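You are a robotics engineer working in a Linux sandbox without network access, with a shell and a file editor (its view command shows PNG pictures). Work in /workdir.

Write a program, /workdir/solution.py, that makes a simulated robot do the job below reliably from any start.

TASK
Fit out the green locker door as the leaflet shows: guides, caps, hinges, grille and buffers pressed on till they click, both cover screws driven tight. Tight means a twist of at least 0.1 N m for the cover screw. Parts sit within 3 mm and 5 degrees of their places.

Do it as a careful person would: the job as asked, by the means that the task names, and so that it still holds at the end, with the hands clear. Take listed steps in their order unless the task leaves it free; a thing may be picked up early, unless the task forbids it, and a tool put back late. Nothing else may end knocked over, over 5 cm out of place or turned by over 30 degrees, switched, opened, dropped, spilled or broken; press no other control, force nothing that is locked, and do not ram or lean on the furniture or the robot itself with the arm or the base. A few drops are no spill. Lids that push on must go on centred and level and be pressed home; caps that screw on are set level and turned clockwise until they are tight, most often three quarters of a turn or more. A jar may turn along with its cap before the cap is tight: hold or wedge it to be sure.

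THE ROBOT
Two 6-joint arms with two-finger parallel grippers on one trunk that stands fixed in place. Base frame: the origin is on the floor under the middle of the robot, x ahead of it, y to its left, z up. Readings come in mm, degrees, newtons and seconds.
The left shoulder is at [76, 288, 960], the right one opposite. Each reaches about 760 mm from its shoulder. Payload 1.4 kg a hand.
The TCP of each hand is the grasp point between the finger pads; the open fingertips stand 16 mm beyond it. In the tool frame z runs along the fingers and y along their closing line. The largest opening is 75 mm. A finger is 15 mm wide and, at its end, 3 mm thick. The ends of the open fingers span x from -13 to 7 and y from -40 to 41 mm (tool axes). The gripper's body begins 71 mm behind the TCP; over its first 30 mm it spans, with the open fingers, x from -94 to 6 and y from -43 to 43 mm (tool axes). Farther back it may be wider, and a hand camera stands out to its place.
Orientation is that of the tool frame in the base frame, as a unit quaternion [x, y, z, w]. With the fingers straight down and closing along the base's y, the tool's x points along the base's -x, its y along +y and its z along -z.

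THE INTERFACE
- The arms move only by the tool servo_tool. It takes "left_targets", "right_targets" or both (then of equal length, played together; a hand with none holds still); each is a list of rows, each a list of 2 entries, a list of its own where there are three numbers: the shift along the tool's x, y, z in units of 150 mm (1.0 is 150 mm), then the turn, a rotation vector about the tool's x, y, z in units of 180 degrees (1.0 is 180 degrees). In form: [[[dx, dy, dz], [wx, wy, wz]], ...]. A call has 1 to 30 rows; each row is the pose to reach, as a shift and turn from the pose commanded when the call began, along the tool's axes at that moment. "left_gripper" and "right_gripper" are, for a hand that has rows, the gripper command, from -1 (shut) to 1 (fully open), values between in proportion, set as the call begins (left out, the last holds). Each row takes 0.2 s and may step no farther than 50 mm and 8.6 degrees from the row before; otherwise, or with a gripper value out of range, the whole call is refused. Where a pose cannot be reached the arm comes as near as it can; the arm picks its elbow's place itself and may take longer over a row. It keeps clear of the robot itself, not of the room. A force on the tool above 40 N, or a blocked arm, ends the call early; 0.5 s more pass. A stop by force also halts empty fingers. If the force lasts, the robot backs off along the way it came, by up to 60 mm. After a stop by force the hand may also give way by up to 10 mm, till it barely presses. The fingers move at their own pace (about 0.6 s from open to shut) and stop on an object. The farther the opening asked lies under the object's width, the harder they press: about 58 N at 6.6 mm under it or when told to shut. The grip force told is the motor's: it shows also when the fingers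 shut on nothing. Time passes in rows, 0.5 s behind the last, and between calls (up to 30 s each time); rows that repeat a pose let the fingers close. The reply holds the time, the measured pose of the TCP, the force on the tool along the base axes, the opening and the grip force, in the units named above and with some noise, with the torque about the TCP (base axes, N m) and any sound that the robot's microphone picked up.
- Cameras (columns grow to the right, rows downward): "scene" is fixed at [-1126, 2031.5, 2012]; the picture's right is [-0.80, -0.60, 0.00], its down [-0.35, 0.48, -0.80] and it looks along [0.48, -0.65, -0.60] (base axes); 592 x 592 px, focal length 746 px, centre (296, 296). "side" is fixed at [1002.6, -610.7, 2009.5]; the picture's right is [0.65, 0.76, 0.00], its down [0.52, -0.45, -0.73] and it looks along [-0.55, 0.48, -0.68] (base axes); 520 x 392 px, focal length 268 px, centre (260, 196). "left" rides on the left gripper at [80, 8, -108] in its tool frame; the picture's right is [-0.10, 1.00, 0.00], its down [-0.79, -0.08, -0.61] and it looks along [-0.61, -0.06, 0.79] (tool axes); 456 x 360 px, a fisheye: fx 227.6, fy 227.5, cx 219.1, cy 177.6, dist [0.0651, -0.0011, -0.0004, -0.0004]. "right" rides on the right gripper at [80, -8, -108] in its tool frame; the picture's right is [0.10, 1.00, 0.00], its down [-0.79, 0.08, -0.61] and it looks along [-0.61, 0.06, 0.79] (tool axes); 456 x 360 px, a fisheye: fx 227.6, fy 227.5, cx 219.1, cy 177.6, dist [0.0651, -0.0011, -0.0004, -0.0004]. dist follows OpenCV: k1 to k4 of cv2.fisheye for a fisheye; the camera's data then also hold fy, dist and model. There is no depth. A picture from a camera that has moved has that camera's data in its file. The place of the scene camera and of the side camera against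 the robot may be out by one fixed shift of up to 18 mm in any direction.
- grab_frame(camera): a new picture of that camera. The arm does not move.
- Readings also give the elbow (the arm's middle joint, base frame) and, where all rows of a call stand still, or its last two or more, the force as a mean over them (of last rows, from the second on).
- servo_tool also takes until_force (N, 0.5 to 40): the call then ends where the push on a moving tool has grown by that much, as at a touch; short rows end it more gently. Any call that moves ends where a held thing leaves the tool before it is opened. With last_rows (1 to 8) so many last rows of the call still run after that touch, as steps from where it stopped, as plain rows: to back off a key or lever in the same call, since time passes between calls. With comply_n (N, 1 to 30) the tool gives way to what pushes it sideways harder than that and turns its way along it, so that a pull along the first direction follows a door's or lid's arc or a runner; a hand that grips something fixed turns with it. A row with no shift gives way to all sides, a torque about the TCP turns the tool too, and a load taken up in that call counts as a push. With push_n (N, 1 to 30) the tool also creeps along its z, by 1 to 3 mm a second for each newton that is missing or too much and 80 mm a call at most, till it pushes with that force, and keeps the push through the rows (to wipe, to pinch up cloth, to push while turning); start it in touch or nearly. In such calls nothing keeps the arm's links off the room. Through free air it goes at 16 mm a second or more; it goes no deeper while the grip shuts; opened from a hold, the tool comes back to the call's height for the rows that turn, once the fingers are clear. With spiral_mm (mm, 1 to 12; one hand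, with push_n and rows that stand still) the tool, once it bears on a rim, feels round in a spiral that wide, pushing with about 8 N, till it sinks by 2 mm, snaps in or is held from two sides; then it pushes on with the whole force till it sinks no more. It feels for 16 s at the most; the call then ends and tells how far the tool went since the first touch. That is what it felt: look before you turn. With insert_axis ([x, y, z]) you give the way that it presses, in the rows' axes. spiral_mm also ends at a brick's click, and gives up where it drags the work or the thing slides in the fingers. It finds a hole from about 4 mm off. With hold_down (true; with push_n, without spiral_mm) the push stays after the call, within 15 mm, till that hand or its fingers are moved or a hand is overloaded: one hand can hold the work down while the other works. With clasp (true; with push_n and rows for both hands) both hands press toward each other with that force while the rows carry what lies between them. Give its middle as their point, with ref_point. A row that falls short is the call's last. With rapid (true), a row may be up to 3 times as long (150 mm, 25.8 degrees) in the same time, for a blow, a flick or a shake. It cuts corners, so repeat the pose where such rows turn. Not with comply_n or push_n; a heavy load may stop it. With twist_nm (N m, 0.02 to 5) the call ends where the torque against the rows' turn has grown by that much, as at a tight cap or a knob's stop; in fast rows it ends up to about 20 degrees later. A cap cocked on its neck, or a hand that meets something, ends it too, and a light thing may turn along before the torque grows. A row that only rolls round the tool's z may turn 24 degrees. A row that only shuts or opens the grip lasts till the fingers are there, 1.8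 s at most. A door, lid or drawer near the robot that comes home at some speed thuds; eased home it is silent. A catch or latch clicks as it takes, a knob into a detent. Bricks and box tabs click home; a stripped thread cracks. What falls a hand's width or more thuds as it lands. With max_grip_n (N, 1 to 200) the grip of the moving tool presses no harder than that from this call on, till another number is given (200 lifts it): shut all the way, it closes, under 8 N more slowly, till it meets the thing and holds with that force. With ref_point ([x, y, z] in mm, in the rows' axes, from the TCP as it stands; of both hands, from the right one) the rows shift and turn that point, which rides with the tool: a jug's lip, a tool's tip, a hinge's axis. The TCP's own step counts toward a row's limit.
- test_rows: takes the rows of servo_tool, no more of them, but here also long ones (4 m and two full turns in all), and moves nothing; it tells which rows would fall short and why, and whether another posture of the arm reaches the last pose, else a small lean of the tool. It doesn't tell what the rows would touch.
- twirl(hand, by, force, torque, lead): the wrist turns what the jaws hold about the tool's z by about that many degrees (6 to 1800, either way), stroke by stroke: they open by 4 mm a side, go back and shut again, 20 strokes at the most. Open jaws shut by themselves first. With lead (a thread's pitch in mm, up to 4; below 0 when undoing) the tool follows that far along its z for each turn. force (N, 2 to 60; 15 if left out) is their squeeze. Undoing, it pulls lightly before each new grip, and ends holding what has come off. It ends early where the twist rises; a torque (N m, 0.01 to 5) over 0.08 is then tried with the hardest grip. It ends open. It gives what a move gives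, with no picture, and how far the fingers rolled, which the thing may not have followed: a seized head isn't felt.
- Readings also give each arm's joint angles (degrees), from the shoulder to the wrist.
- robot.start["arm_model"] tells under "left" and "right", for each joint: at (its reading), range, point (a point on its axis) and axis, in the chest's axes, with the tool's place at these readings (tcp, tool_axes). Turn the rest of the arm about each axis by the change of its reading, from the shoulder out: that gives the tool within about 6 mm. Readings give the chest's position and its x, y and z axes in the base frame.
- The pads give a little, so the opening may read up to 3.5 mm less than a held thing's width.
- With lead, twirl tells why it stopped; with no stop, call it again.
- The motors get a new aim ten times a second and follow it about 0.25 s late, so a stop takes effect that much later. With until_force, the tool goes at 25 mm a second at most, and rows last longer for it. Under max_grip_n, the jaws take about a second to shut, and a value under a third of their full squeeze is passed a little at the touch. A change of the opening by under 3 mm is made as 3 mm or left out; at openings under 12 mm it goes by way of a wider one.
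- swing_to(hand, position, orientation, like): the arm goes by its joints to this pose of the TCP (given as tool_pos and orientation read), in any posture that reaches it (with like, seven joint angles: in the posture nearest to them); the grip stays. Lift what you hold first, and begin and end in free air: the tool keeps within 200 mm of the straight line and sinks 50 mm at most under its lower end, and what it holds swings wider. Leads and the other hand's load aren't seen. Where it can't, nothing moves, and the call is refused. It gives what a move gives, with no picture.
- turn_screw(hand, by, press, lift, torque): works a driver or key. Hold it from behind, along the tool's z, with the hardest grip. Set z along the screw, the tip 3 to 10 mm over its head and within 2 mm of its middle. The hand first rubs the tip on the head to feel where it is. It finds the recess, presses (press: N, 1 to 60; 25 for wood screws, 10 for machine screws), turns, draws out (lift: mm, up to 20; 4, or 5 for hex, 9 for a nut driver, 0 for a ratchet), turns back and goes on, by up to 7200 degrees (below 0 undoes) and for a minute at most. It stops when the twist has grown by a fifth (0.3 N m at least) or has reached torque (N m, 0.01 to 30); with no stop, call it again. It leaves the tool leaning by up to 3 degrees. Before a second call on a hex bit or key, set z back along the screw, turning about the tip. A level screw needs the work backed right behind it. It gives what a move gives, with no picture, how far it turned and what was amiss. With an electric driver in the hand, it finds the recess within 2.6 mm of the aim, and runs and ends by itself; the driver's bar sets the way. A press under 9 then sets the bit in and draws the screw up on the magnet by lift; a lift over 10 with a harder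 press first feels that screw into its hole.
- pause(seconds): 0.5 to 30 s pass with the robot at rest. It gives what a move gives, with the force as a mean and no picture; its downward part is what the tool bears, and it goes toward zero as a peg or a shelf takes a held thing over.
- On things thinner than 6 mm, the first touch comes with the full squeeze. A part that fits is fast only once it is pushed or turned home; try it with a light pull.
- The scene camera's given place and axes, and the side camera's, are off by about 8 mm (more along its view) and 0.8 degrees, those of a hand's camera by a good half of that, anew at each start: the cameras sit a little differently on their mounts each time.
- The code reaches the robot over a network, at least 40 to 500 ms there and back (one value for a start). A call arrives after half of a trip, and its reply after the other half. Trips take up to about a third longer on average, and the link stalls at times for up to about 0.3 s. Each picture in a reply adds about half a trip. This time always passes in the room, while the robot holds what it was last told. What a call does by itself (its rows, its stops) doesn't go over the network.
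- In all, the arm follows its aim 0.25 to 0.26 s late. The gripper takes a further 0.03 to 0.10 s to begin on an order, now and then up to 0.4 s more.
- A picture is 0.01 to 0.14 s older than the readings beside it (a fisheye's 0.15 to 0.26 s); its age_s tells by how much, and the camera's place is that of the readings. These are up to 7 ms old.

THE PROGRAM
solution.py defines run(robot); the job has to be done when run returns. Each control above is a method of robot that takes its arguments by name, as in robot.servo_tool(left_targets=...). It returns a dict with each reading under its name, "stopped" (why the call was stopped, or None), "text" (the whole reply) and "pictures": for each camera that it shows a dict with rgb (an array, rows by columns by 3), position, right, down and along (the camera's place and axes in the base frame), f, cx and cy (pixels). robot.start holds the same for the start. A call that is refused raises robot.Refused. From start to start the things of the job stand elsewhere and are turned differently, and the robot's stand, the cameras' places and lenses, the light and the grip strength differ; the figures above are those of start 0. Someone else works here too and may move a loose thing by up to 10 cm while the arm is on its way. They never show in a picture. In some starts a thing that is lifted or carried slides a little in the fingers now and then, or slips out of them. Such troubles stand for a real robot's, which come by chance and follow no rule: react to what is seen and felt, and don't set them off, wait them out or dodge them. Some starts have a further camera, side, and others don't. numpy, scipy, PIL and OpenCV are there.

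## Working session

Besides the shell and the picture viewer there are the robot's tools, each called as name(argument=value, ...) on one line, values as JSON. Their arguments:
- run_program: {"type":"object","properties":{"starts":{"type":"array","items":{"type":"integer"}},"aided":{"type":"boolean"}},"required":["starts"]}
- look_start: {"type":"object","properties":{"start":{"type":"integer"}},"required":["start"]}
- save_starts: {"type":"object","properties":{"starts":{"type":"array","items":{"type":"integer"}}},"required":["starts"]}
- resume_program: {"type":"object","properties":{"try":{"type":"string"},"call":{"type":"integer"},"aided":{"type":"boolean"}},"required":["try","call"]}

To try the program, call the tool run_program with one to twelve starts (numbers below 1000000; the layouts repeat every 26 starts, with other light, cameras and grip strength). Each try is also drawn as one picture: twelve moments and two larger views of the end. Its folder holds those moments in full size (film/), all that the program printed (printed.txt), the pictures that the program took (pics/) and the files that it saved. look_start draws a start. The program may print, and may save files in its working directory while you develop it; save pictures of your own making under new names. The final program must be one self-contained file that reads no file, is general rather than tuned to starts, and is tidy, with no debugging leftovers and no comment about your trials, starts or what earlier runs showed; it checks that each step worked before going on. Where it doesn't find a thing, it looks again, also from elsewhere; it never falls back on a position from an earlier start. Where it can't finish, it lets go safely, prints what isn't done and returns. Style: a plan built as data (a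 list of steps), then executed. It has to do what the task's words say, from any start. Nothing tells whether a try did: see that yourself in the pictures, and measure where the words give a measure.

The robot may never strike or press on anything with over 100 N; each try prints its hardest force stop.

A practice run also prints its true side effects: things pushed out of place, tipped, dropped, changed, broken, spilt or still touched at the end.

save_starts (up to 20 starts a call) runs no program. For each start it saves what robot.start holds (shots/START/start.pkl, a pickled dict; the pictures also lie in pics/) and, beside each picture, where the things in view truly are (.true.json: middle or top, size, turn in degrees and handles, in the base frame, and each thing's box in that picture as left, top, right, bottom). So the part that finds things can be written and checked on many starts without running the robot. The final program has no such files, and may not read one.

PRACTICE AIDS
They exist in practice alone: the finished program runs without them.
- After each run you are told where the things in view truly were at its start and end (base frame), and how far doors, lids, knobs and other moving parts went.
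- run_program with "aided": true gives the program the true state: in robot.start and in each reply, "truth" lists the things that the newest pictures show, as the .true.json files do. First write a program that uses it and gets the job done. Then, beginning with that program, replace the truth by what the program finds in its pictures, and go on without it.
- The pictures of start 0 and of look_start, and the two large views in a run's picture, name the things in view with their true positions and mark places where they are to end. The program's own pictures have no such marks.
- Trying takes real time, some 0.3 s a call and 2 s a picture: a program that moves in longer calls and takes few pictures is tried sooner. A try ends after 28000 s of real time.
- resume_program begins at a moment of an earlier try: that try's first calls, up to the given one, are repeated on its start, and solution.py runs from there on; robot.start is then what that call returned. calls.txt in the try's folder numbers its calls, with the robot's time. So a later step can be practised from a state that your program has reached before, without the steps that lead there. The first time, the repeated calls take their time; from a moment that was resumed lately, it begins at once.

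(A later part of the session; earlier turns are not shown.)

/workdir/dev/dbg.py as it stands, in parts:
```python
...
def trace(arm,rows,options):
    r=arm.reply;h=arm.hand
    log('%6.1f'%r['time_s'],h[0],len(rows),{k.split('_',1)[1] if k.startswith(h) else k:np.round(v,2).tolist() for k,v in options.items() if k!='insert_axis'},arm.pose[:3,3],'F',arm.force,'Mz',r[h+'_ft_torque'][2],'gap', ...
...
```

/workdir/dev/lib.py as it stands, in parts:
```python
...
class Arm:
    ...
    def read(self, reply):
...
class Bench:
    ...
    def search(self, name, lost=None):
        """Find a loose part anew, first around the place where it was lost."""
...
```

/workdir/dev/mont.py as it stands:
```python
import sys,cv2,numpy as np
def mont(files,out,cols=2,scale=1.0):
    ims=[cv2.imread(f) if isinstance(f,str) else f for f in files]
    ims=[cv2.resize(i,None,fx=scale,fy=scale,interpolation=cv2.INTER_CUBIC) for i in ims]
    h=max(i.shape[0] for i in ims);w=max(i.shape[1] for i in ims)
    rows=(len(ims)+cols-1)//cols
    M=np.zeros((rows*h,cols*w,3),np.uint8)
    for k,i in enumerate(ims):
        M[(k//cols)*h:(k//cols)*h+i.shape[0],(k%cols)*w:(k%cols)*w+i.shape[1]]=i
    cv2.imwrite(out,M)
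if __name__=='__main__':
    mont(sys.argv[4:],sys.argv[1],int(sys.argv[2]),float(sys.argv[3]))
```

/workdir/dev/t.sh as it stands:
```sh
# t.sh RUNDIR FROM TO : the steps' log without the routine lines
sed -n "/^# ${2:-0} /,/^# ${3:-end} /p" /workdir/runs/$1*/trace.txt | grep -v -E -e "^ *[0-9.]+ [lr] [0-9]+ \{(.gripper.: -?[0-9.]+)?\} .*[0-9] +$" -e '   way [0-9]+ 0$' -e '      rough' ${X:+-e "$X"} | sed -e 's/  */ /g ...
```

```bash
cd /workdir; for d in runs/049*; do echo == $d; awk '/^# /{s=$2" "$3" "$4" "$5} /MISHAP/{print s, substr($0,1,110)}' $d/trace.txt | sed 's/  */ /g; s/MISHAP//; s/stopped in row//; s/ call / /; s/; the comm.*//'; done; grep -n -E "cover screw|^# " runs/049_start231/trace.txt | grep -v rough | cut -c1-170 | sed 's/  */ /g' | head -90
```

```text
== runs/049_start208
11 fit cover screw  the cover screw sits badly in the fingers
12 fit cover screw  the cover screw sits badly in the fingers
13 drive cover screw  the fingers did not meet what they were shut on
== runs/049_start211
4 fit dead bolt  the dead bolt does not lie as it did
6 fit rod guide  the rod guide does not lie as it did
6 fit rod guide  the rod guide does not lie as it did
6 fit rod guide  the rod guide does not lie as it did
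8 fit latch rod  the latch rod sits badly in the fingers
12 fit cover screw  the cover screw sits badly in the fingers
13 drive cover screw  the fingers did not meet what they were shut on
20 fit push cap  the push cap does not lie as it did
== runs/049_start214
11 fit cover screw  the cover screw does not lie as it did
11 fit cover screw  the cover screw did not find its seat
22 fit buffer  the buffer does not lie as it did
== runs/049_start218
7 fit latch rod  the latch rod did not come up with the hand
15 fit grille  the grille sits badly in the fingers
18 fit stiffener  the stiffener does not lie as it did
21 fit buffer  the buffer does not lie as it did
== runs/049_start229
4 fit dead bolt  the dead bolt does not lie as it did
8 fit latch rod  the latch rod sits badly in the fingers
12 fit cover screw  the cover screw does not lie as it did
18 fit stiffener  the stiffener does not lie as it did
22 fit buffer  the hand touched something above the buffer
== runs/049_start231
1 fit lock case  the lock case did not come up with the hand
7 fit latch rod  the latch rod did not come up with the hand
8 fit latch rod   5 (right hand): the held thing left the tool
8 fit latch rod  the latch rod sits badly in the fingers
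8 fit latch rod   11 (right hand): the held thing left the tool
8 fit latch rod  the latch rod sits badly in the fingers
11 fit cover screw  the cover screw sits badly in the fingers
11 fit cover screw  the cover screw does not lie as it did
13 drive cover screw  the fingers did not meet what they were shut on
14 drive cover screw  the fingers did not meet what they were shut on
16 fit hinge  the hinge does not lie as it did
20 fit push cap  the push cap did not find its seat
20 fit push cap  the push cap does not lie as it did
21 fit buffer  the buffer does not lie as it did
== runs/049_start233
6 fit rod guide  the rod guide did not come up with the hand
22 fit buffer  the buffer sits badly in the fingers
22 fit buffer  the buffer does not lie as it did
152: cover screw [-134. -285. 4.] True 36/0.98/1.10 t79 37/0.86/1.20 t79 30/0.96/0.92 t118
154: cover screw [-224. -295. -7.] True 25/0.55/1.08 t79 25/0.55/1.08 t79 18/0.57/0.73 t94
156: cover screw [ 11. -433. 2.] False 11/-0.08/0.48 t71 11/-0.08/0.48 t71 10/-0.06/0.50 t114
167: cover screw [-134. -285. 5.] True 38/0.68/0.93 t79 38/0.68/0.93 t79 29/0.52/0.74 t110
168:found cover screw [-134. -285. 5.] 38/0.68/0.93 True
175: cover screw [-224. -296. -7.] True 52/0.42/0.97 t79 52/0.42/0.97 t79 37/0.45/0.72 t101
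176:found cover screw [-224. -296. -7.] 52/0.42/0.97 True
177:# surveyed 21 real 345 cpu 91 ['354508', '186108']
178:# 0 gather far parts call 69 real 345 cpu 91 ['354508', '186116']
281:# 1 fit lock case call 136 real 427 cpu 109 ['354508', '219168']
364:# 2 fit follower call 188 real 476 cpu 116 ['354508', '191520']
406:# 3 fit barrel call 213 real 499 cpu 119 ['354508', '221160']
486:# 4 fit dead bolt call 258 real 543 cpu 123 ['354508', '222108']
580:# 5 fit rod guide call 315 real 605 cpu 130 ['354508', '191520']
661:# 6 fit rod guide call 369 real 673 cpu 145 ['354508', '235596']
773:# 7 fit latch rod call 443 real 745 cpu 156 ['354508', '191628']
952:# 8 fit latch rod call 550 real 851 cpu 173 ['354508', '215304']
1219:# 9 square follower call 718 real 1004 cpu 194 ['354508', '250596']
1229:# 10 fit lock cover call 722 real 1008 cpu 194 ['354508', '250596']
1324:# 11 fit cover screw call 774 real 1063 cpu 203 ['354508', '250600']
1480: MISHAP the cover screw sits badly in the fingers
1504: MISHAP the cover screw does not lie as it did
1518: cover screw [ -93. -333. 4.] True 23/0.35/0.49 t79 26/0.61/0.40 t113 24/0.52/0.38 t79
1520: cover screw [ -93. -333. 4.] True 23/0.35/0.49 t79 26/0.61/0.40 t113 24/0.52/0.38 t79
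1523: cover screw [ -93. -324. 5.] True 41/0.67/0.82 t79 41/0.67/0.82 t79 40/0.43/0.86 t99
1526: cover screw [ -79. -329. 5.] True 24/0.25/0.56 t79 24/0.25/0.61 t102 23/0.43/0.40 t76
1537: cover screw [ -79. -354. 5.] True 37/0.54/0.48 t79 35/0.56/0.45 t97 34/0.57/0.42 t88
1540: cover screw [ -89. -326. 5.] True 34/0.53/0.40 t79 36/0.43/0.47 t95 31/0.48/0.39 t84
1559: cover screw [ -79. -354. 5.] True 37/0.54/0.48 t79 35/0.56/0.45 t97 34/0.57/0.42 t88
1563: cover screw [ -79. -339. 5.] False 34/0.39/0.52 t109 34/0.39/0.52 t109 32/0.39/0.47 t79
1572: cover screw [ -86. -361. 5.] True 62/0.83/0.71 t79 66/0.91/0.84 t93 61/0.96/0.69 t80
1574: cover screw [ -78. -354. 5.] True 45/0.55/0.61 t79 43/0.50/0.60 t97 35/0.45/0.44 t84
1640: cover screw [ -86. -362. 5.] True 64/0.90/0.68 t79 68/0.91/0.78 t91 63/0.95/0.66 t85
1643: cover screw [ -86. -362. 5.] True 64/0.90/0.68 t79 68/0.91/0.78 t91 63/0.95/0.66 t85
1646: cover screw [ -86. -362. 5.] True 64/0.90/0.68 t79 68/0.91/0.78 t91 63/0.95/0.66 t85
1650: cover screw [ -94. -357. 5.] True 61/0.85/0.68 t79 61/0.92/0.64 t88 59/0.88/0.60 t89
1657: cover screw [ -85. -362. 5.] True 63/0.90/0.66 t79 69/0.92/0.80 t91 63/0.99/0.63 t85
1733: cover screw [ -80. -343. 6.] True 15/-0.02/0.47 t88 15/-0.02/0.47 t88 13/-0.16/0.47 t98
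1735: cover screw [ -80. -343. 5.] True 13/-0.00/0.36 t79 13/-0.04/0.38 t130 10/-0.14/0.35 t46
1737: cover screw [ -90. -320. 5.] True 25/0.61/0.55 t79 23/0.58/0.49 t99 23/0.37/0.53 t81
1739: cover screw [ -81. -360. 7.] False 23/0.02/0.66 t122 23/0.02/0.66 t122 17/0.07/0.45 t56
1741: cover screw [ -93. -356. 5.] True 22/0.55/0.52 t79 24/0.70/0.47 t102 22/0.52/0.47 t79
1743: cover screw [ -81. -350. 5.] True 16/-0.20/0.53 t79 17/-0.05/0.49 t105 13/0.12/0.33 t83
1745: cover screw [ -80. -337. 5.] True 11/-0.03/0.34 t79 12/-0.04/0.40 t90 11/-0.10/0.38 t93
1747: cover screw [ -93. -341. 5.] True 17/0.10/0.52 t79 17/0.10/0.52 t79 15/0.20/0.47 t89
1758: cover screw [ -77. -337. 13.] False 29/0.26/0.52 t121 29/0.26/0.52 t121 25/0.23/0.44 t64
1763: cover screw [ -89. -323. 4.] True 33/0.69/0.40 t79 33/0.69/0.40 t79 29/0.52/0.38 t112
1776: cover screw [ -92. -324. 5.] True 46/0.72/0.60 t79 46/0.72/0.60 t79 42/0.83/0.51 t109
1781:# FAILED a cover screw is nowhere to be seen
1784:# 12 fit cover screw call 980 real 1321 cpu 280 ['441112', '226416']
1864:# 13 drive cover screw call 1032 real 1367 cpu 285 ['441112', '239276']
2011: cover screw [ -92. -323. 5.] True 20/0.22/0.70 t79 20/0.22/0.70 t79 19/0.44/0.57 t103
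2014: cover screw [ -92. -323. 5.] True 20/0.22/0.70 t79 20/0.22/0.70 t79 19/0.44/0.57 t103
2016: cover screw [ -92. -320. 7.] False 17/0.17/0.60 t98 17/0.17/0.60 t98 14/-0.06/0.54 t79
2018: cover screw [ -92. -323. 5.] True 20/0.22/0.70 t79 20/0.22/0.70 t79 19/0.44/0.57 t103
2022: cover screw [ -92. -356. 5.] True 16/0.60/0.44 t79 16/0.57/0.41 t85 13/0.49/0.35 t95
2033: cover screw [ -93. -355. 5.] True 33/0.73/0.49 t79 35/0.73/0.57 t83 26/0.54/0.47 t91
2111: cover screw [ -80. -350. 4.] True 25/0.26/0.45 t79 25/0.24/0.47 t95 21/0.33/0.30 t79
2113: cover screw [ -81. -349. 5.] True 20/0.31/0.32 t79 21/0.29/0.34 t73 13/0.30/0.20 t112
2115: cover screw [ -77. -346. 5.] True 37/0.24/0.68 t79 37/0.24/0.68 t79 35/0.13/0.69 t113
2117: cover screw [ -80. -353. 4.] True 24/0.42/0.40 t79 25/0.42/0.40 t87 15/0.33/0.21 t92
2119: cover screw [ -90. -339. 9.] False 19/0.35/0.33 t124 19/0.35/0.33 t124 19/0.37/0.28 t57
2125: cover screw [ -80. -353. 4.] True 24/0.42/0.40 t79 25/0.42/0.40 t87 15/0.33/0.21 t92
2130: cover screw [ -81. -350. 5.] True 26/0.39/0.36 t79 27/0.39/0.36 t66 21/0.39/0.29 t122
2148:# FAILED a cover screw is nowhere to be seen
2151:# 14 drive cover screw call 1161 real 1512 cpu 343 ['441112', '214068']
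2367:# 15 fit grille call 1335 real 1750 cpu 347 ['441112', '214068']
2513:# 16 fit hinge call 1426 real 1836 cpu 365 ['441112', '214424']
2610:# 17 fit hinge call 1478 real 1915 cpu 392 ['441112', '244844']
2657:# 18 fit stiffener call 1510 real 1944 cpu 394 ['441112', '244844']
2734:# 19 fit push cap call 1560 real 1993 cpu 401 ['441112', '250856']
2787:# 20 fit push cap call 1592 real 2032 cpu 409 ['441112', '264268']
3103:# 21 fit buffer call 1792 real 2259 cpu 427 ['441112', '267396']
3203:# 22 fit buffer call 1853 real 2322 cpu 447 ['441112', '275084']
3288:# end real 2368 cpu 455 ['441112', '275092']
```

```bash
cd /workdir; X='look|eased|height|^    [a-z ]* \[|way|size|reachable|push_n' W=170 sh dev/t.sh 049_start231 11 12 | head -70; sed -n 1481,1512p runs/049_start231/trace.txt | cut -c1-170 | sed 's/  */ /g'; cat dev/m.py dev/raw.py
```

```text
# 11 fit cover screw call 774 real 1063 cpu 203 [354508, 250600]
 fetch 4.0 [-224.1 -295.7 -7.4] r p0 pad3 pitch0 sl0
 recheck True 22/0.73/1.27 [0.3 -0.2 -0. 0. 0. -0.1] 13/0.63/0.88 p80
 deliver None [-150.1 -330.7 2.8]
 inhand False 9/0.66/0.61 [-0.3 0.1 0.1 0.3 0.2 0.2] 10/0.85/0.77 [-3. -4.9 -8.5 -31.7 18. -0.1] p81
 fetch 2.0 [-155.4 -340.5 4.6] r p0 pad4 pitch54 sl0
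 recheck True 9/0.15/0.89 [0.1 0.7 0. 0.1 0.1 0.6] 4/0.12/0.41 p82
 deliver 0 [-55. 68. 28.4]
 inhand False 6/1.38/1.04 [0.1 -0.1 0.3 -0. 0. 0. ] 6/0.58/0.99 [-9.7 5.4 2.9 20.8 35.7 -0.3] p83
 inhand False 9/1.58/1.57 [0.1 -0. 0.2 -0.1 -0.1 0. ] 9/0.92/1.29 [-9.1 5. 3.3 19.3 33.8 -0.1] p84
 inhand False 7/1.30/1.30 [0. 0. 0.2 -0. 0. 0.3] 9/0.65/1.40 [-9.2 5.6 2.5 20.1 33.6 0.1] p85
 inhand False 8/1.50/1.39 [0. -0.1 0.1 -0.1 -0.1 -0.1] 9/0.91/1.36 [-9.1 5.2 2.9 19.1 32.8 -0.2] p86
 inhand True 9/1.39/1.62 [0.1 0. 0.2 0. 0.1 0.1] 12/0.79/1.87 [-9. 5.3 3.3 19.4 32.8 -0.2] p87
 MISHAP the cover screw sits badly in the fingers
 deliver None None
 any place 2.7
 inhand False 5/1.05/0.39 [0.2 -0.2 0.2 -0.2 -3. -0.1] 6/0.74/0.45 [0.4 -0.1 11.4 -0.1 -42.2 0.1] p88
 fetch 2.0 [-92.5 -331.9 4.7] r p0 pad4 pitch54 sl0
 recheck False 3/0.26/0.22 [-0.7 0.4 -0.1 -0. -0. -0.3] 3/0.45/0.21 p89
 MISHAP the cover screw does not lie as it did
 fallen (array([-92., -332., 5.]), 16/0.42/0.25, (0.17))
 fallen (array([-91., -332., 6.]), 27/0.36/0.29, (0.26))
 fallen (array([-92., -333., 7.]), 34/0.42/0.33, (0.32))
 fallen (array([-92., -332., 8.]), 10/-0.23/0.30, (0.16))
# FAILED a cover screw is nowhere to be seen
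# 12 fit cover screw call 980 real 1321 cpu 280 [441112, 226416]1614.9 r 3 {} [-63.5 67.7 60.4] F [ 7.9 8.2 -2.8] Mz 0.03 gap 9.6 51.3 
1616.9 r 6 {} [-62.6 70.9 71.7] F [ 0.6 -0.4 -3.5] Mz 0.05 gap 9.6 50.5 
 deliver None None
 any place 2.7
 way 5 0
1625.7 r 24 {} [ -55. -301.8 95. ] F [ 7.9 -2.1 -1.1] Mz 0.02 gap 9.6 51.0 
1628.0 r 8 {} [ -88.2 -329.9 34.5] F [-8.9 2.7 2.2] Mz 0.02 gap 9.6 50.8 
1629.6 r 4 {} [ -87.9 -331.5 32.6] F [-8.9 2.5 6.6] Mz -0.07 gap 9.6 50.7 
 look [-0.5 1.3 1.4 0. 0. -0. ] ok 0.58
 inhand False 5/1.05/0.39 [ 0.2 -0.2 0.2 -0.2 -3. -0.1] 6/0.74/0.45 [ 0.4 -0.1 11.4 -0.1 -42.2 0.1]
 pic 88 call 861
 reachable 0 26.6 1.3 29.1
1632.0 r 4 {} [ -92.3 -331.9 28.3] F [-7. 3.2 13. ] Mz -0.05 gap 9.6 51.2 
 eased [-4.6 0.5 10.8 0.1 0.8 0.1] TOUCH
1633.6 r 3 {'gripper': -0.3} [ -93.9 -330.9 26.9] F [-6.9 3.3 10.2] Mz -0.03 gap 26.2 0.0 
1636.2 r 9 {} [ -89.3 -333.3 47.6] F [ 1.7 -0.3 -3.9] Mz -0.05 gap 26.6 0.0 
1638.2 r 6 {} [ -93.1 -331.6 55.6] F [-2.5 -0.4 -2.8] Mz 0.02 gap 26.6 0.0 
 fetch 2.0 [ -92.5 -331.9 4.7] r p0 pad4 pitch54 sl0
 way 3 0
1642.2 r 16 {'gripper': -0.29} [-104.6 -332. 78.1] F [ 0. -0.3 4. ] Mz 0.04 gap 26.6 0.1 
 look [-0.2 0.1 -0.1 -0.2 0. -0.1] ok 0.66
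 recheck False 3/0.26/0.22 [-0.7 0.4 -0.1 -0. -0. -0.3] 3/0.45/0.21
 pic 89 call 867
 MISHAP the cover screw does not lie as it did
 way 3 0
1647.6 r 19 {'gripper': 1.0} [ -70.9 -293.8 52.7] F [-0.3 -0.8 3.2] Mz -0.04 gap 74.9 0.1 
1649.2 r 4 {'gripper': 1.0} [ -69.3 -293.1 41.1] F [-9.1 0.9 1.7] Mz 0.07 gap 74.9 0.0 
 look [ 0. 0.5 0.5 -0.1 -0. 0. ] ok 0.82
 way 1 0
1655.3 r 24 {'gripper': 1.0} [ -96.1 -360.6 52. ] F [ 7. -1.9 -2.4] Mz 0.06 gap 74.9 0.1 
1657.1 r 5 {'gripper': 1.0} [ -91.2 -363.8 54. ] F [-0.4 0.1 -2.5] Mz 0.04 gap 74.9 0.0 
 look [ 0. 1.3 0. 0.2 -0.1 0.1] ok 0.79
import sys,glob,cv2
from mont import mont
d=glob.glob('/workdir/runs/'+sys.argv[1]+'*')[0];fs=sorted(glob.glob(d+'/o/*.png'))
ks=[]
for a in sys.argv[2:]:
    if '-' in a: x,y=map(int,a.split('-'));ks+=range(x,y+1)
    elif a.isdigit(): ks.append(int(a))
    else: ks+=[int(f.split('/')[-1][:3]) for f in fs if a in f.split('/')[-1]]
ims=[]
for k in ks:
    for f in fs:
        if int(f.split('/')[-1][:3])==k:
            im=cv2.imread(f);s=260/max(im.shape[:2]);ims.append(cv2.resize(im,None,fx=s,fy=s,interpolation=cv2.INTER_AREA))
mont(ims,'/workdir/v/a.png',min(5,len(ims)),1)
import sys,glob,cv2,numpy as np
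from mont import mont
d=glob.glob('/workdir/runs/'+sys.argv[1]+'*')[0]
calls=[int(l.split()[0]) for l in open(d+'/calls.txt') if 'grab_frame' in l]
pics=sorted((p for p in glob.glob(d+'/pics/*.png') if not p.split('/')[-1].startswith('000')),key=lambda p:int(p.split('/')[-1].split('_')[0]))
print(len(calls),len(pics))
ims=[]
for a in sys.argv[2:]:
    c,*box=map(int,a.split(','));k=int(np.argmin(np.abs(np.array(calls)-c)))-len(calls)
    im=cv2.imread(pics[k]);print(c,calls[k],pics[k])
    if box: x,y,h=box;im=im[max(0,y-h):y+h,max(0,x-h):x+h]
    s=600/max(im.shape[:2]);ims.append(cv2.resize(im,None,fx=s,fy=s,interpolation=cv2.INTER_CUBIC))
mont(ims,'/workdir/v/a.png',min(2,len(ims)),1)
```

```bash
cd /workdir/dev; python m.py 049_start231 80-89 && cp ../v/a.png ../v/b.png; python raw.py 049_start231 861 867 870 873
```

```text
344 344
861 861 /workdir/runs/049_start231/pics/921_right.png
867 867 /workdir/runs/049_start231/pics/927_right.png
870 870 /workdir/runs/049_start231/pics/930_right.png
873 873 /workdir/runs/049_start231/pics/933_right.png
```

View /workdir/v/b.png

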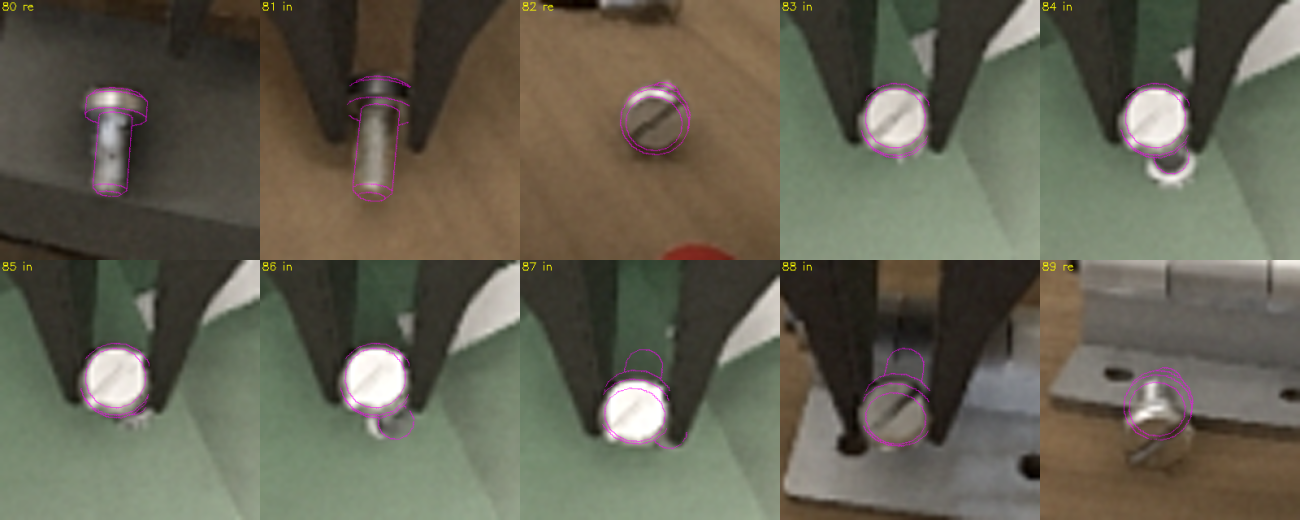

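View /workdir/v/a.png

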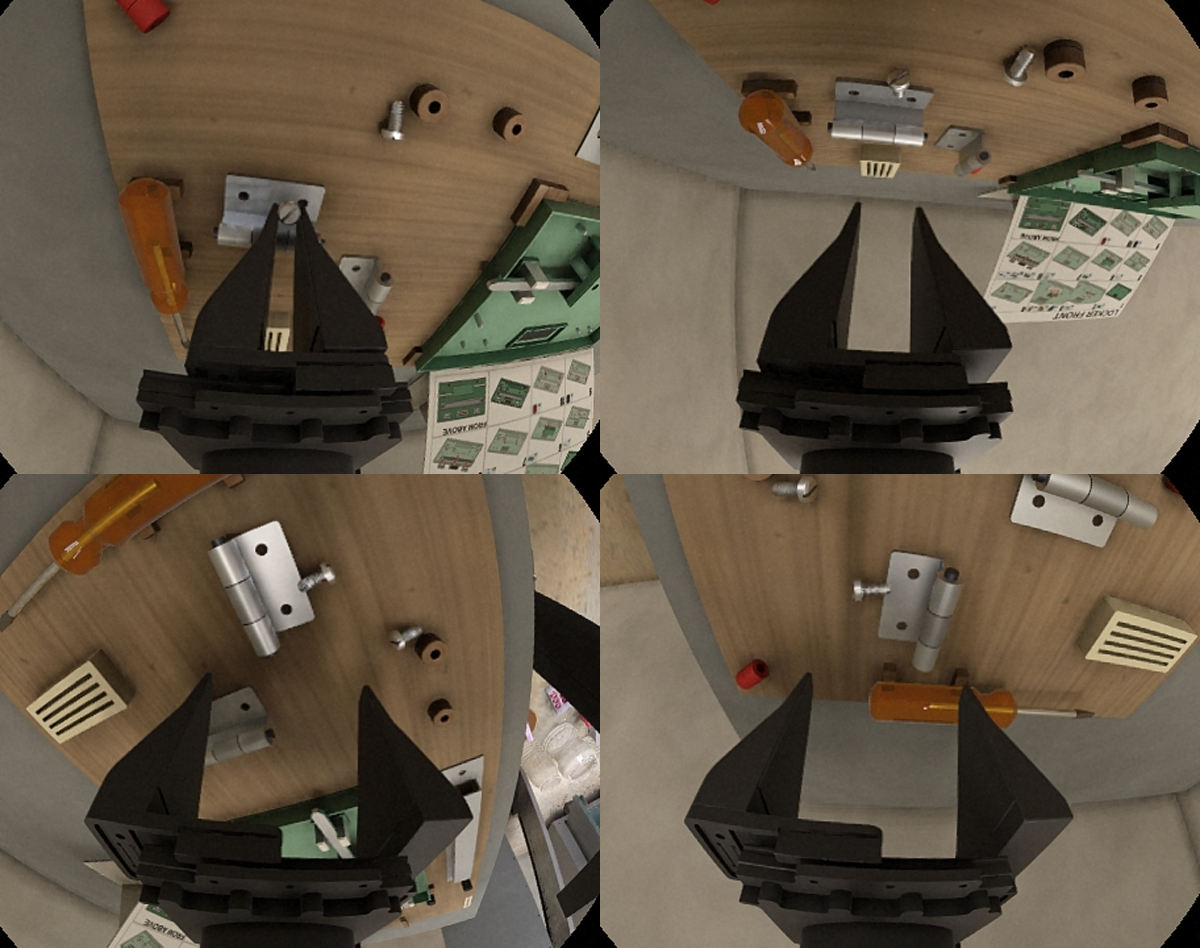

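```bash
cd /workdir; ls runs/049_start231 | head -50 | tr '\n' ' '; sed -n '866,872p' runs/049_start231/calls.txt | cut -c1-400; cat runs/049_start231/pics/930_right.json | cut -c1-700; echo; X='look|^    [a-z ]* \[|way|size|reachable' W=150 sh dev/t.sh 049_start231 11 12 | sed -n 9,40p
```

```text
calls.txt film film.png o pics printed.txt solution.py state00.pkl state01.pkl state02.pkl state03.pkl state04.pkl state05.pkl state06.pkl state07.pkl state08.pkl state09.pkl state10.pkl state11.pkl state12.pkl state13.pkl state14.pkl state15.pkl state16.pkl state17.pkl state18.pkl state19.pkl state20.pkl state21.pkl state22.pkl state99.pkl trace.txt 866 1642.2 s servo_tool
867 1642.5 s grab_frame
868 1647.6 s servo_tool
869 1649.2 s servo_tool
870 1649.4 s grab_frame
871 1655.3 s servo_tool
872 1657.1 s servo_tool
{"position": [477.7, -437.7, 896.8], "right": [-0.905, 0.4237, -0.0366], "down": [0.3051, 0.7067, 0.6383], "along": [0.2963, 0.5666, -0.7688], "f": 227.6, "cx": 219.1, "cy": 177.6, "fy": 227.5, "dist": [0.0651, -0.0011, -0.0004, -0.0004], "model": "fisheye", "age_s": 0.166}

 fetch 2.0 [-155.4 -340.5 4.6] r p0 pad4 pitch54 sl0
 recheck True 9/0.15/0.89 [0.1 0.7 0. 0.1 0.1 0.6] 4/0.12/0.41 p82
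 eased [-0.6 0.2 -0.6 0.1 -0.4 0.1] 
1543.0 r 4 {1.5} [-160.5 -349.2 14.7] F [1.6 -3.1 1.9] g26.6 
 deliver 0 [-55. 68. 28.4]
 inhand False 6/1.38/1.04 [0.1 -0.1 0.3 -0. 0. 0. ] 6/0.58/0.99 [-9.7 5.4 2.9 20.8 35.7 -0.3] p83
 eased [0. 0.6 0.4 0.1 0. -0.1] 
1565.8 r 10 {3.0} [-60.8 71.4 56.2] F [-8.1 -6.6 5.9] g9.6 
 height [1.2 -0.8 4.2 -0.4 -0.5 -0.1]
1568.2 r 8 {9.0} [-59.3 71. 52.7] F [-5.4 -0.7 11.2] g9.6 
 height [3. -1.4 0.9 -0.9 -1.1 -0.2]
1569.8 r 4 {1.0} [-59. 71.3 53.6] F [-3.2 0. 3.9] g9.6 
 height [3.2 -0.4 3.8 -1.1 -1.7 -0.1]
 inhand False 9/1.58/1.57 [0.1 -0. 0.2 -0.1 -0.1 0. ] 9/0.92/1.29 [-9.1 5. 3.3 19.3 33.8 -0.1] p84
 eased [0.1 -0.7 0.2 -0.6 -0.9 0.3] 
1579.4 r 10 {3.0} [-59.1 70.5 54.3] F [-3. -0.1 4.8] g9.6 
 height [2.3 -1.3 2.3 -1. -1.4 0.2]
1581.8 r 8 {9.0} [-58.2 69.5 52.2] F [-0.9 4.1 10.8] g9.6 
 height [3.5 -2.7 0.3 -1.8 -2. 0.2]
1583.3 r 4 {1.0} [-58. 69.9 53.6] F [-3.8 2.1 4.5] g9.6 
 height [3.3 -0.5 4. -1.6 -2.3 0.5]
 inhand False 7/1.30/1.30 [0. 0. 0.2 -0. 0. 0.3] 9/0.65/1.40 [-9.2 5.6 2.5 20.1 33.6 0.1] p85
 eased [-0.3 -0.3 -2.9 -0.8 -1.4 -0.2] 
1595.0 r 10 {3.0} [-59.4 70.4 54.3] F [0.7 2.7 5.5] g9.6 
 height [2.3 -1.6 2.5 -1.2 -1.9 -0.2]
1597.3 r 8 {9.0} [-58.3 69.6 52.4] F [-3.2 2. 11.3] g9.6 
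 height [3.6 -2.6 0.7 -1.8 -2.6 -0.2]
1598.9 r 4 {1.0} [-58. 70.2 53.8] F [-0.3 4.1 4.9] g9.6 
 height [3.4 -0.5 4.2 -1.6 -2.7 -0.1]
 inhand False 8/1.50/1.39 [0. -0.1 0.1 -0.1 -0.1 -0.1] 9/0.91/1.36 [-9.1 5.2 2.9 19.1 32.8 -0.2] p86
 eased [0.5 1. 1. -1.3 -3.6 -0.6] 
1608.8 r 10 {3.0} [-58.8 70.4 56.9] F [-1.9 2.6 4. ] g9.6 
```

```bash
cd /workdir; for s in 208 211 214; do echo == $s; X='look|^    [a-z ]* \[|way|size|reachable|push_n' W=130 sh dev/t.sh 049_start$s 11 13 | grep -v recheck | cut -c1-130 | head -64; done
```

```text
== 208

# 11 fit cover screw call 532 real 782 cpu 155 [355024, 273896]
 fetch 2.0 [-147.7 -193. 4.7] r p0 pad4 pitch54 sl0
 eased [0.8 0.1 0.5 0.1 0.2 -0.1] 
 deliver 0 [-55. 68. 28.4]
 inhand False 4/1.50/0.40 [-0.1 0.1 0.1 -0.2 -0.1 -0.1] 5/1.48/0.55 [-3.8 3.8 1. 11.7 11.7 0.3] p54
 MISHAP the cover screw sits badly in the fingers
 deliver None None
 any place 0.7
 inhand False 11/1.35/1.29 [-0.1 0. -0.1 -0.1 0. 0. ] 11/1.40/1.31 [-4.1 -2.3 1. -7.9 13.2 -0.1] p55
 eased [1.4 0.2 1.4 1.4 -1.5 -0.1] 
 fetch 0.4 [-142. -344.1 11.3] r p0 pad2 pitch0 sl0
 eased [0.4 -0.3 0.2 0.1 -0.2 0.1] 
 deliver 0 [-55. 68. 28.4]
 inhand False 8/1.29/0.77 [-0.3 0.6 -0. 1.6 0.5 0.1] 8/1.24/0.81 [-0. 0.8 -0.2 2.4 -0. -0.7] p57
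 eased [-1.2 -0.8 -2.1 0.8 0.6 -0. ] 
 height [-0.5 -0.6 -1.6 0.7 0.1 -0.1]
 height [0. -0.9 -0.7 0.6 0.2 -0.2]
 inspect True False 8/1.13/0.66 [-0.1 -0.3 0. 0.2 0.1 0. ] 8/0.94/0.86 [-0.6 1.1 2. 5.4 1.8 0. ] p58
# 12 fit cover screw call 594 real 848 cpu 166 [355024, 280024]
 fetch 2.5 [-118.7 -219. 4.5] r p0 pad4 pitch44 sl0
 eased [-0.1 -0.3 0.3 -0.1 0.4 -0.3] 
 deliver 0 [-55. -68. 28.4]
 inhand False 8/1.00/1.25 [-0.3 -0.8 -0.4 1.1 -0.3 0.3] 8/1.00/1.25 [-0.5 -1.4 1.4 -0.9 0.3 0.3] p60
 eased [-0.5 0.4 -0.5 7.6 -2.3 0.5] 
 height [1.7 5.7 6.3 8.6 -2.9 0.7]
 height [2. 6.4 7.7 9. -3. 0.6]
 inhand False 3/0.96/0.44 [0.1 0. 0.2 0. 0. -0.1] 4/0.81/0.49 [1.6 6.1 2. 19.9 -5.4 -0. ] p61
 MISHAP the cover screw sits badly in the fingers
 deliver None None
 any place 0.9
 inhand False 12/1.07/1.59 [0.1 0.1 0.3 0.2 -0.4 0.3] 12/1.07/1.65 [-2.6 -1.4 2. -4.9 7.9 0.3] p62
 eased [0.5 0.2 0.6 0.3 -0.7 0.1] 
 fetch 0.4 [-143.1 -344.3 11.3] r p0 pad2 pitch0 sl0
 eased [0.6 -0.3 -0.2 0.1 -0.3 -0.3] 
 deliver 0 [-55. -68. 28.4]
 inhand False 9/0.92/1.08 [-0.8 -0.1 -0.1 -0.1 1.2 -0.2] 8/0.86/1.04 [-1.3 -0.2 0.9 -0.5 1.1 -0.9] p64
 eased [0.2 -0.1 -0.4 -0.5 1. -0.2] 
 height [1.1 -0.1 5.5 -0.5 0.7 -0.2]
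 height [0.9 -0.5 5.8 -0.5 0.7 -0.3]
 inhand False 6/0.63/0.84 [-0.2 -0. 0.1 -0.1 0.8 -0.2] 6/0.59/0.89 [-1.1 -0.1 1.2 -0.4 1.5 -0.5] p65
 eased [0.3 0.1 -0.4 0.2 0.7 0.1] 
 height [0. 0.3 -0.1 0.2 0.5 0.1]
 height [-0.1 0.2 0.1 0.3 0.6 0.1]
 inspect True False 8/0.81/0.83 [0.4 0.1 0.1 -0.1 0.2 0. ] 8/0.80/0.84 [0.7 0.3 -0.4 1.4 -0.8 0. ] p66
# 13 drive cover screw call 673 real 932 cpu 178 [355024, 280028]
== 211

# 11 fit cover screw call 672 real 1117 cpu 291 [373880, 343732]
 fetch 4.7 [-209.3 -99.4 -3.7] l p0 pad4 pitch-3 sl0
 eased [0.2 -0.5 0.2 0. 0.2 0.2] 
 deliver None [-130.6 292.6 2.8]
 inhand False 9/0.16/1.18 [0.6 -0.3 -0.1 -0.3 -0.1 0.4] 7/0.52/0.79 [0.5 -2. 2.4 -9. 0.7 1.7] p60
 eased [0.6 0.4 0.3 0.3 0.1 -0. ] 
 fetch 2.0 [-127.1 304. 4.7] l p0 pad3 pitch-29 sl0
 eased [0.4 -0. 1.4 -0.2 0.2 -0.1] 
 deliver 0 [-55. 68. 28.4]
 inhand False 13/1.29/1.08 [1.4 -1.4 -0. -2. -4. -0.4] 13/1.34/1.11 [4.9 -1.8 -0.4 -5.4 -9.3 1.3] p62
 eased [0.6 0.3 -0.3 -1.2 -3.4 -1.3] 
 height [5.4 -0.8 6.7 -1.1 -4.3 -1.2]
 height [5.3 -1.6 7.8 -1. -4.6 -1.4]
 inhand False 10/1.53/0.64 [0.2 0. -0.4 -0. -1. 0.1] 10/1.54/0.64 [-1.1 -0.1 -0.5 -0.3 1.5 0.3] p63
 eased [0.7 -0.4 -0.5 -0.4 0. -0.2] 
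 height [1.5 0.9 -0.6 -0.2 -0.5 0.1]
 height [0.8 -0.6 -0.5 -0.2 -0.6 0. ]
 inspect True False 4/0.55/0.40 [-0.2 0.2 -0.1 -0.3 -0.5 0. ] 5/0.20/0.46 [-1.5 0. 3.4 -2.1 -4.8 0. ] p64
# 12 fit cover screw call 736 real 1182 cpu 297 [373880, 343736]
 fetch inf [-100.5 -192.7 4.6] 
 rough [(0.5), (0.5), (0.5)]
 eased [0.1 -0.6 -0.3 -0. 0.1 0.1] 
 deliver None None
 any place 2.2
 inhand False 15/0.88/1.10 [-0. -0.2 -0. 0.4 -0.3 -1.6] 15/0.87/1.09 [-0.7 -0.7 1.3 -0.8 0.6 -1.8] p66
 eased [-0.2 0.1 0.8 -0.2 0.2 0.2] 
 fetch 1.9 [-143.9 -344.4 4.7] r p0 pad4 pitch54 sl0
 eased [0.7 -0. 0.4 -0. -0.4 0.1] 
 deliver 0 [-55. -68. 28.4]
 inhand False 9/1.57/0.83 [-0.4 0.5 -0. -0.6 -0.4 0. ] 9/1.54/0.87 [-1. 1.7 0.1 2.8 1.4 0.1] p68
 MISHAP the cover screw sits badly in the fingers
 deliver None None
 any place 0.8
 inhand False 14/1.31/1.58 [0. 0. 0.1 -0.1 0.5 0.5] 14/1.31/1.55 [0.1 0.1 -0.1 -0.1 0.4 0.6] p69
 eased [-0.7 0.1 1.1 -0. 0.3 -0.2] 
 fetch 0.4 [-144.5 -344.4 11.3] r p0 pad2 pitch0 sl0
 eased [0.5 -0.1 0. 0.1 -0. -0.2] 
 deliver 0 [-55. -68. 28.4]
 inhand False 11/0.79/1.29 [0.6 -0.6 0.1 1. 0.1 -0.4] 12/0.78/1.39 [1. -1.2 -1.6 2.6 -0.4 -1.2] p71
 eased [-0.1 -0.7 0.6 0.3 -0.2 0.1] 
 height [0.6 -0.5 -0.6 0.3 -0.3 -0. ]
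 height [0.4 0.2 -0.3 0.4 -0.2 0.1]
 inspect True False 9/0.91/0.85 [-0.4 0.1 -0.1 0.1 -0.1 0. ] 8/0.61/0.86 [-1.3 1.9 2.9 0.5 2.1 0. ] p72
# 13 drive cover screw call 818 real 1261 cpu 309 [373880, 343744]
== 214

# 11 fit cover screw call 552 real 823 cpu 157 [354412, 301556]
 fetch 2.0 [-177.5 -220. 4.3] r p0 pad4 pitch54 sl0
 MISHAP the cover screw does not lie as it did
 fallen (array([-177., -220., 4.]), 63/0.74/1.42, (1.42))
found cover screw [-177. -220. 5.] 63/0.77/1.33 True
 fetch 2.9 [-177.4 -220. 4.7] r p0 pad4 pitch44 sl0
 eased [-0.3 0.1 -0.2 0. 0.4 -0.3] 
 deliver 0 [-55. 68. 28.4]
 inhand False 6/1.28/0.85 [-0.6 1. -0.8 -0.1 0. 0.6] 6/1.29/0.88 [0.7 -0. 0.2 -4. -4.4 1.4] p55
 eased [0.2 0.1 0.4 -0.5 -1.1 0.5] 
 height [2. -1. 7.7 -1.5 -1.6 0.6]
 height [1.5 -0.6 8.3 -1.7 -1.8 0.8]
 inhand False 7/1.44/1.00 [-0.1 -0. 0.2 -0.2 -0.1 0.2] 7/1.45/1.07 [1.4 -1.1 2.1 -4.2 -4.7 0.2] p56
 eased [-0.1 0.3 0.7 1. 1.2 -0.2] 
 height [1.4 -1. 5.6 0.2 0.4 -0.2]
 height [1.1 -0.4 6.4 0.2 0.2 -0.2]
 inhand False 9/1.72/1.12 [0.1 -0. 0.1 -0.2 -0.3 0.1] 9/1.71/1.17 [0.5 -0.3 1.3 -1.5 -1.5 1. ] p57
 eased [0.2 -0.2 -1.6 -1.7 -1.5 -0.6] 
 height [1.4 -2.2 2.3 -2.1 -2.2 -0.3]
 height [1.5 -3. 1.1 -2.4 -2.4 -0.3]
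 height [0.4 -0.1 3.7 -2.5 -2.8 0.1]
 inhand False 7/1.33/1.05 [0.1 -0. 0.1 -0.2 -0.3 -0.1] 7/1.32/1.07 [1.4 -1.2 1.2 -4.1 -4.3 0.1] p58
 eased [-0.1 0.7 0.4 -3. -2.9 -0.7] 
 height [2.1 -1.7 7.3 -3.4 -3.6 -0.6]
 height [1.6 -0.9 8. -3.6 -3.6 -0.4]
 inhand False 6/1.32/0.93 [0.1 -0. 0.1 -0.1 -0.2 -0. ] 6/1.33/0.95 [0.4 -0.3 0.8 -1.1 -1.1 -0. ] p59
 eased [-0.3 -0.2 0.4 -3.8 -3.9 -0.4] 
 height [2.3 -2.5 6.8 -4.3 -4.3 -0.4]
 height [1.5 -1. 7.9 -4.3 -4.5 -0.2]
 inhand False 8/1.44/1.22 [0.1 -0.1 0.2 -0.3 -0.4 -0.1] 8/1.44/1.25 [0.6 -0.5 1.1 -1.8 -1.8 0.2] p60
 eased [-0.4 -0.1 -0.1 -5. -5.1 -0.8] 
 height [3.8 -1.9 6.9 -5.6 -5.6 -0.8]
 height [3.2 -1. 8.2 -5.6 -5.7 -0.7]
 inhand False 8/1.51/1.15 [0. -0.1 0.2 -0.1 -0.1 0.1] 8/1.50/1.15 [1.3 -1. 1. -3.5 -4. 0.4] p61
 eased [0.6 -0.6 1.1 -3.9 -3.7 -0.4] 
 height [1.9 -3.4 8.7 -4.1 -4. -0.4]
 height [1.7 -2.7 10. -4.3 -4.2 -0.2]
 MISHAP the cover screw did not find its seat
 deliver None None
 any place 0.9
 inhand False 10/1.38/1.40 [0.1 0.1 0.1 0.2 -0.2 -0.2] 10/1.35/1.46 [1.1 0.7 1.2 2.2 -3.8 0.5] p62
 eased [1.4 -0.7 1.7 1.1 -1.8 -0. ] 
 fetch 0.4 [-141.9 -345. 11.3] r p0 pad2 pitch0 sl0
 eased [0.4 -0.3 -1.5 -0.1 -0.1 -0.3] 
 deliver 0 [-55. 68. 28.4]
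 inhand False 8/1.15/1.04 [0.6 -1. 0.3 1. -0.1 -0.4] 8/1.11/1.06 [0.6 0.7 2.3 1.7 -0.7 -2.4] p64
 eased [-0.7 0.2 -2. 0.9 -0.2 -0.2] 
 height [-0.2 0.6 -0.6 1. -0.4 -0.3]
 height [0.3 -0. -0.1 1. -0.4 -0.5]
 inspect True False 6/0.96/0.42 [-0.3 -0.2 -0. 0.2 -0.2 0. ] 7/0.93/0.50 [-0.1 -0.9 -0.3 0. 0.3 0. ] p65
# 12 fit cover screw call 692 real 1010 cpu 181 [354412, 302108]
 fetch inf [-207.3 -65.2 -7.6] 
 rough [(1.0), (1.1), (1.2)]
 eased [1.4 -1.2 0.3 -0. -0.7 -0.1] 
 deliver None None
 any place 1.7
 inhand False 7/0.55/0.54 [-1.5 -1. 0.3 1.6 1.2 0.2] 7/0.48/0.54 [-1.1 0.1 0.7 4. 1.3 -0.1] p67
 eased [-0.3 0.1 1.1 0.1 0.2 -0. ] 
 fetch 1.9 [-144.1 239.6 4.8] r p0 pad4 pitch53 sl0
 eased [0.6 0.5 0.2 0.6 -0.5 0.2] 
 deliver 0 [-55. -68. 28.4]
 inhand False 3/1.30/0.22 [0.1 -0.2 -0.3 0.2 -0.1 0.1] 4/1.30/0.41 [0.3 5.2 -0.4 19.5 -0. 0.6] p69
 eased [-0.1 0.1 0.9 0.1 -0.6 0.2] 
```

```bash
cd /workdir/dev; cat > sc.py <<'EOF'
import glob,re
for d in sorted(glob.glob('/workdir/runs/04[6-9]*')):
    try: L=open(d+'/trace.txt').read().split('\n')
    except Exception: continue
    out='';on=False
    for l in L:
        if l.startswith('# '):
            on='fit cover screw' in l
            if on: out+=' ||'
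        if not on: continue
        if l.startswith(' fetch'):
            m=re.search(r'pitch(-?\d+)',l);z=re.findall(r'-?[\d.]+',l.split('[')[1].split(']')[0])[2];out+=' [z%.0f %s]'%(float(z),m.group(1) if m else 'R')
        elif l.startswith(' deliver'): out+='>'+('I' if l.split()[1]=='0' else 'd')
        elif l.startswith('  height') and "'push_n': 1.0" in prev: out+='.'
        elif 'MISHAP' in l: out+={'sits':'B','did':'F','does':'m'}.get(l.split()[4] if len(l.split())>4 else '','X')
        elif l.startswith('  inspect'): out+=l.split()[1][0].replace('T','OK').replace('F','f')
        prev=l
    if out: print(d[-12:].replace('_start',':'),out[:230])
EOF
python sc.py
```

```text
046:108  || [z-7 -24]>IOK || [z5 -24]>IOK
046:116  || [z-8 49]m [z-8 49]>IOK || [z-7 R]>d [z5 54]m [z5 42]m [z5 54]>IB>d [z11 -29]>IB>d [z11 -30]m [z12 -2]>IOK
046:175  || [z4 0]>d [z5 -29]>IOK || [z-7 R] [z-6 55]>d [z7 7]>d [z5 54]>IB>d [z10 -33]>IOK
/046:98  || [z-7 R]>d [z5 52]>IB>d [z11 -29]>IOK || [z5 R]>d [z5 54]m [z5 54]>IB>d [z11 -25]>IB>d [z5 54]m [z5 54]>IB>d [z11 32]>IOK
047:113  || [z4 0]>d [z5 54]>IOK || [z5 15]>d [z5 54]>IOK
047:119  || [z4 49]>IB>d [z11 0]m [z4 49]>IB>d [z11 0]>IOK || [z4 49]>d [z11 -5]X [z5 54]X [z5 -24]>IOK
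047:124  || [z5 R]>d [z5 54]m [z4 44]>IB>d [z11 30]>IOK || [z-7 R]>d [z5 54]>IB>d [z11 0]>IOK
047:126  || [z-7 0]>d [z5 54]>IOK || [z4 0]>d [z5 54]>IOK
047:131  || [z4 49]>IB>d [z11 29]>IOK || [z5 30]>d [z5 -29]>IOK
047:137  || [z5 -24]>IOK || [z5 54]>Ifff [z41 54]>IF>d [z11 20]X [z5 54]>IB>d [z11 20]>IOK
047:138  || [z-8 49]>IOK || [z-7 44]>IfOK
048:182  || [z5 54]>IX [z19 R]X [z19 R]X [z19 R]X [z19 R]m [z20 R]X [z7 R]>d [z5 54]>IB>d [z11 0]>IOK
048:184  || [z5 0]>d [z5 54]>IOK
048:187  || [z4 39]>IX
048:189  || [z4 -24]>IOK
048:191  || [z4 0]>dX [z4 0]>d [z5 54]>IF>d [z11 5]>IOK
048:195  || [z4 49]>IfOK
048:199  || [z4 44]>IOK
049:208  || [z5 54]>IB>d [z11 0]>IOK || [z4 44]>IB>d [z11 0]>IOK
049:211  || [z-4 -3]>d [z5 -29]>IOK || [z5 R]>d [z5 54]>IB>d [z11 0]>IOK
049:214  || [z4 54]m [z5 44]>IF>d [z11 0]>IOK || [z-8 R]>d [z5 53]>IOK
049:218  || [z-7 0]>d [z5 54]>IOK || [z4 0]>d [z5 54]>IOK
049:229  || [z5 39]>d [z11 0]>IOK || [z-5 39]>d [z7 6]m [z5 54]>IOK
049:231  || [z-7 0]>d [z5 54]>IB>d [z5 54]m || [z4 0]>d [z5 54]>IOK
049:233  || [z4 54]>IOK || [z-8 35]>d [z5 -29]>IOK
```

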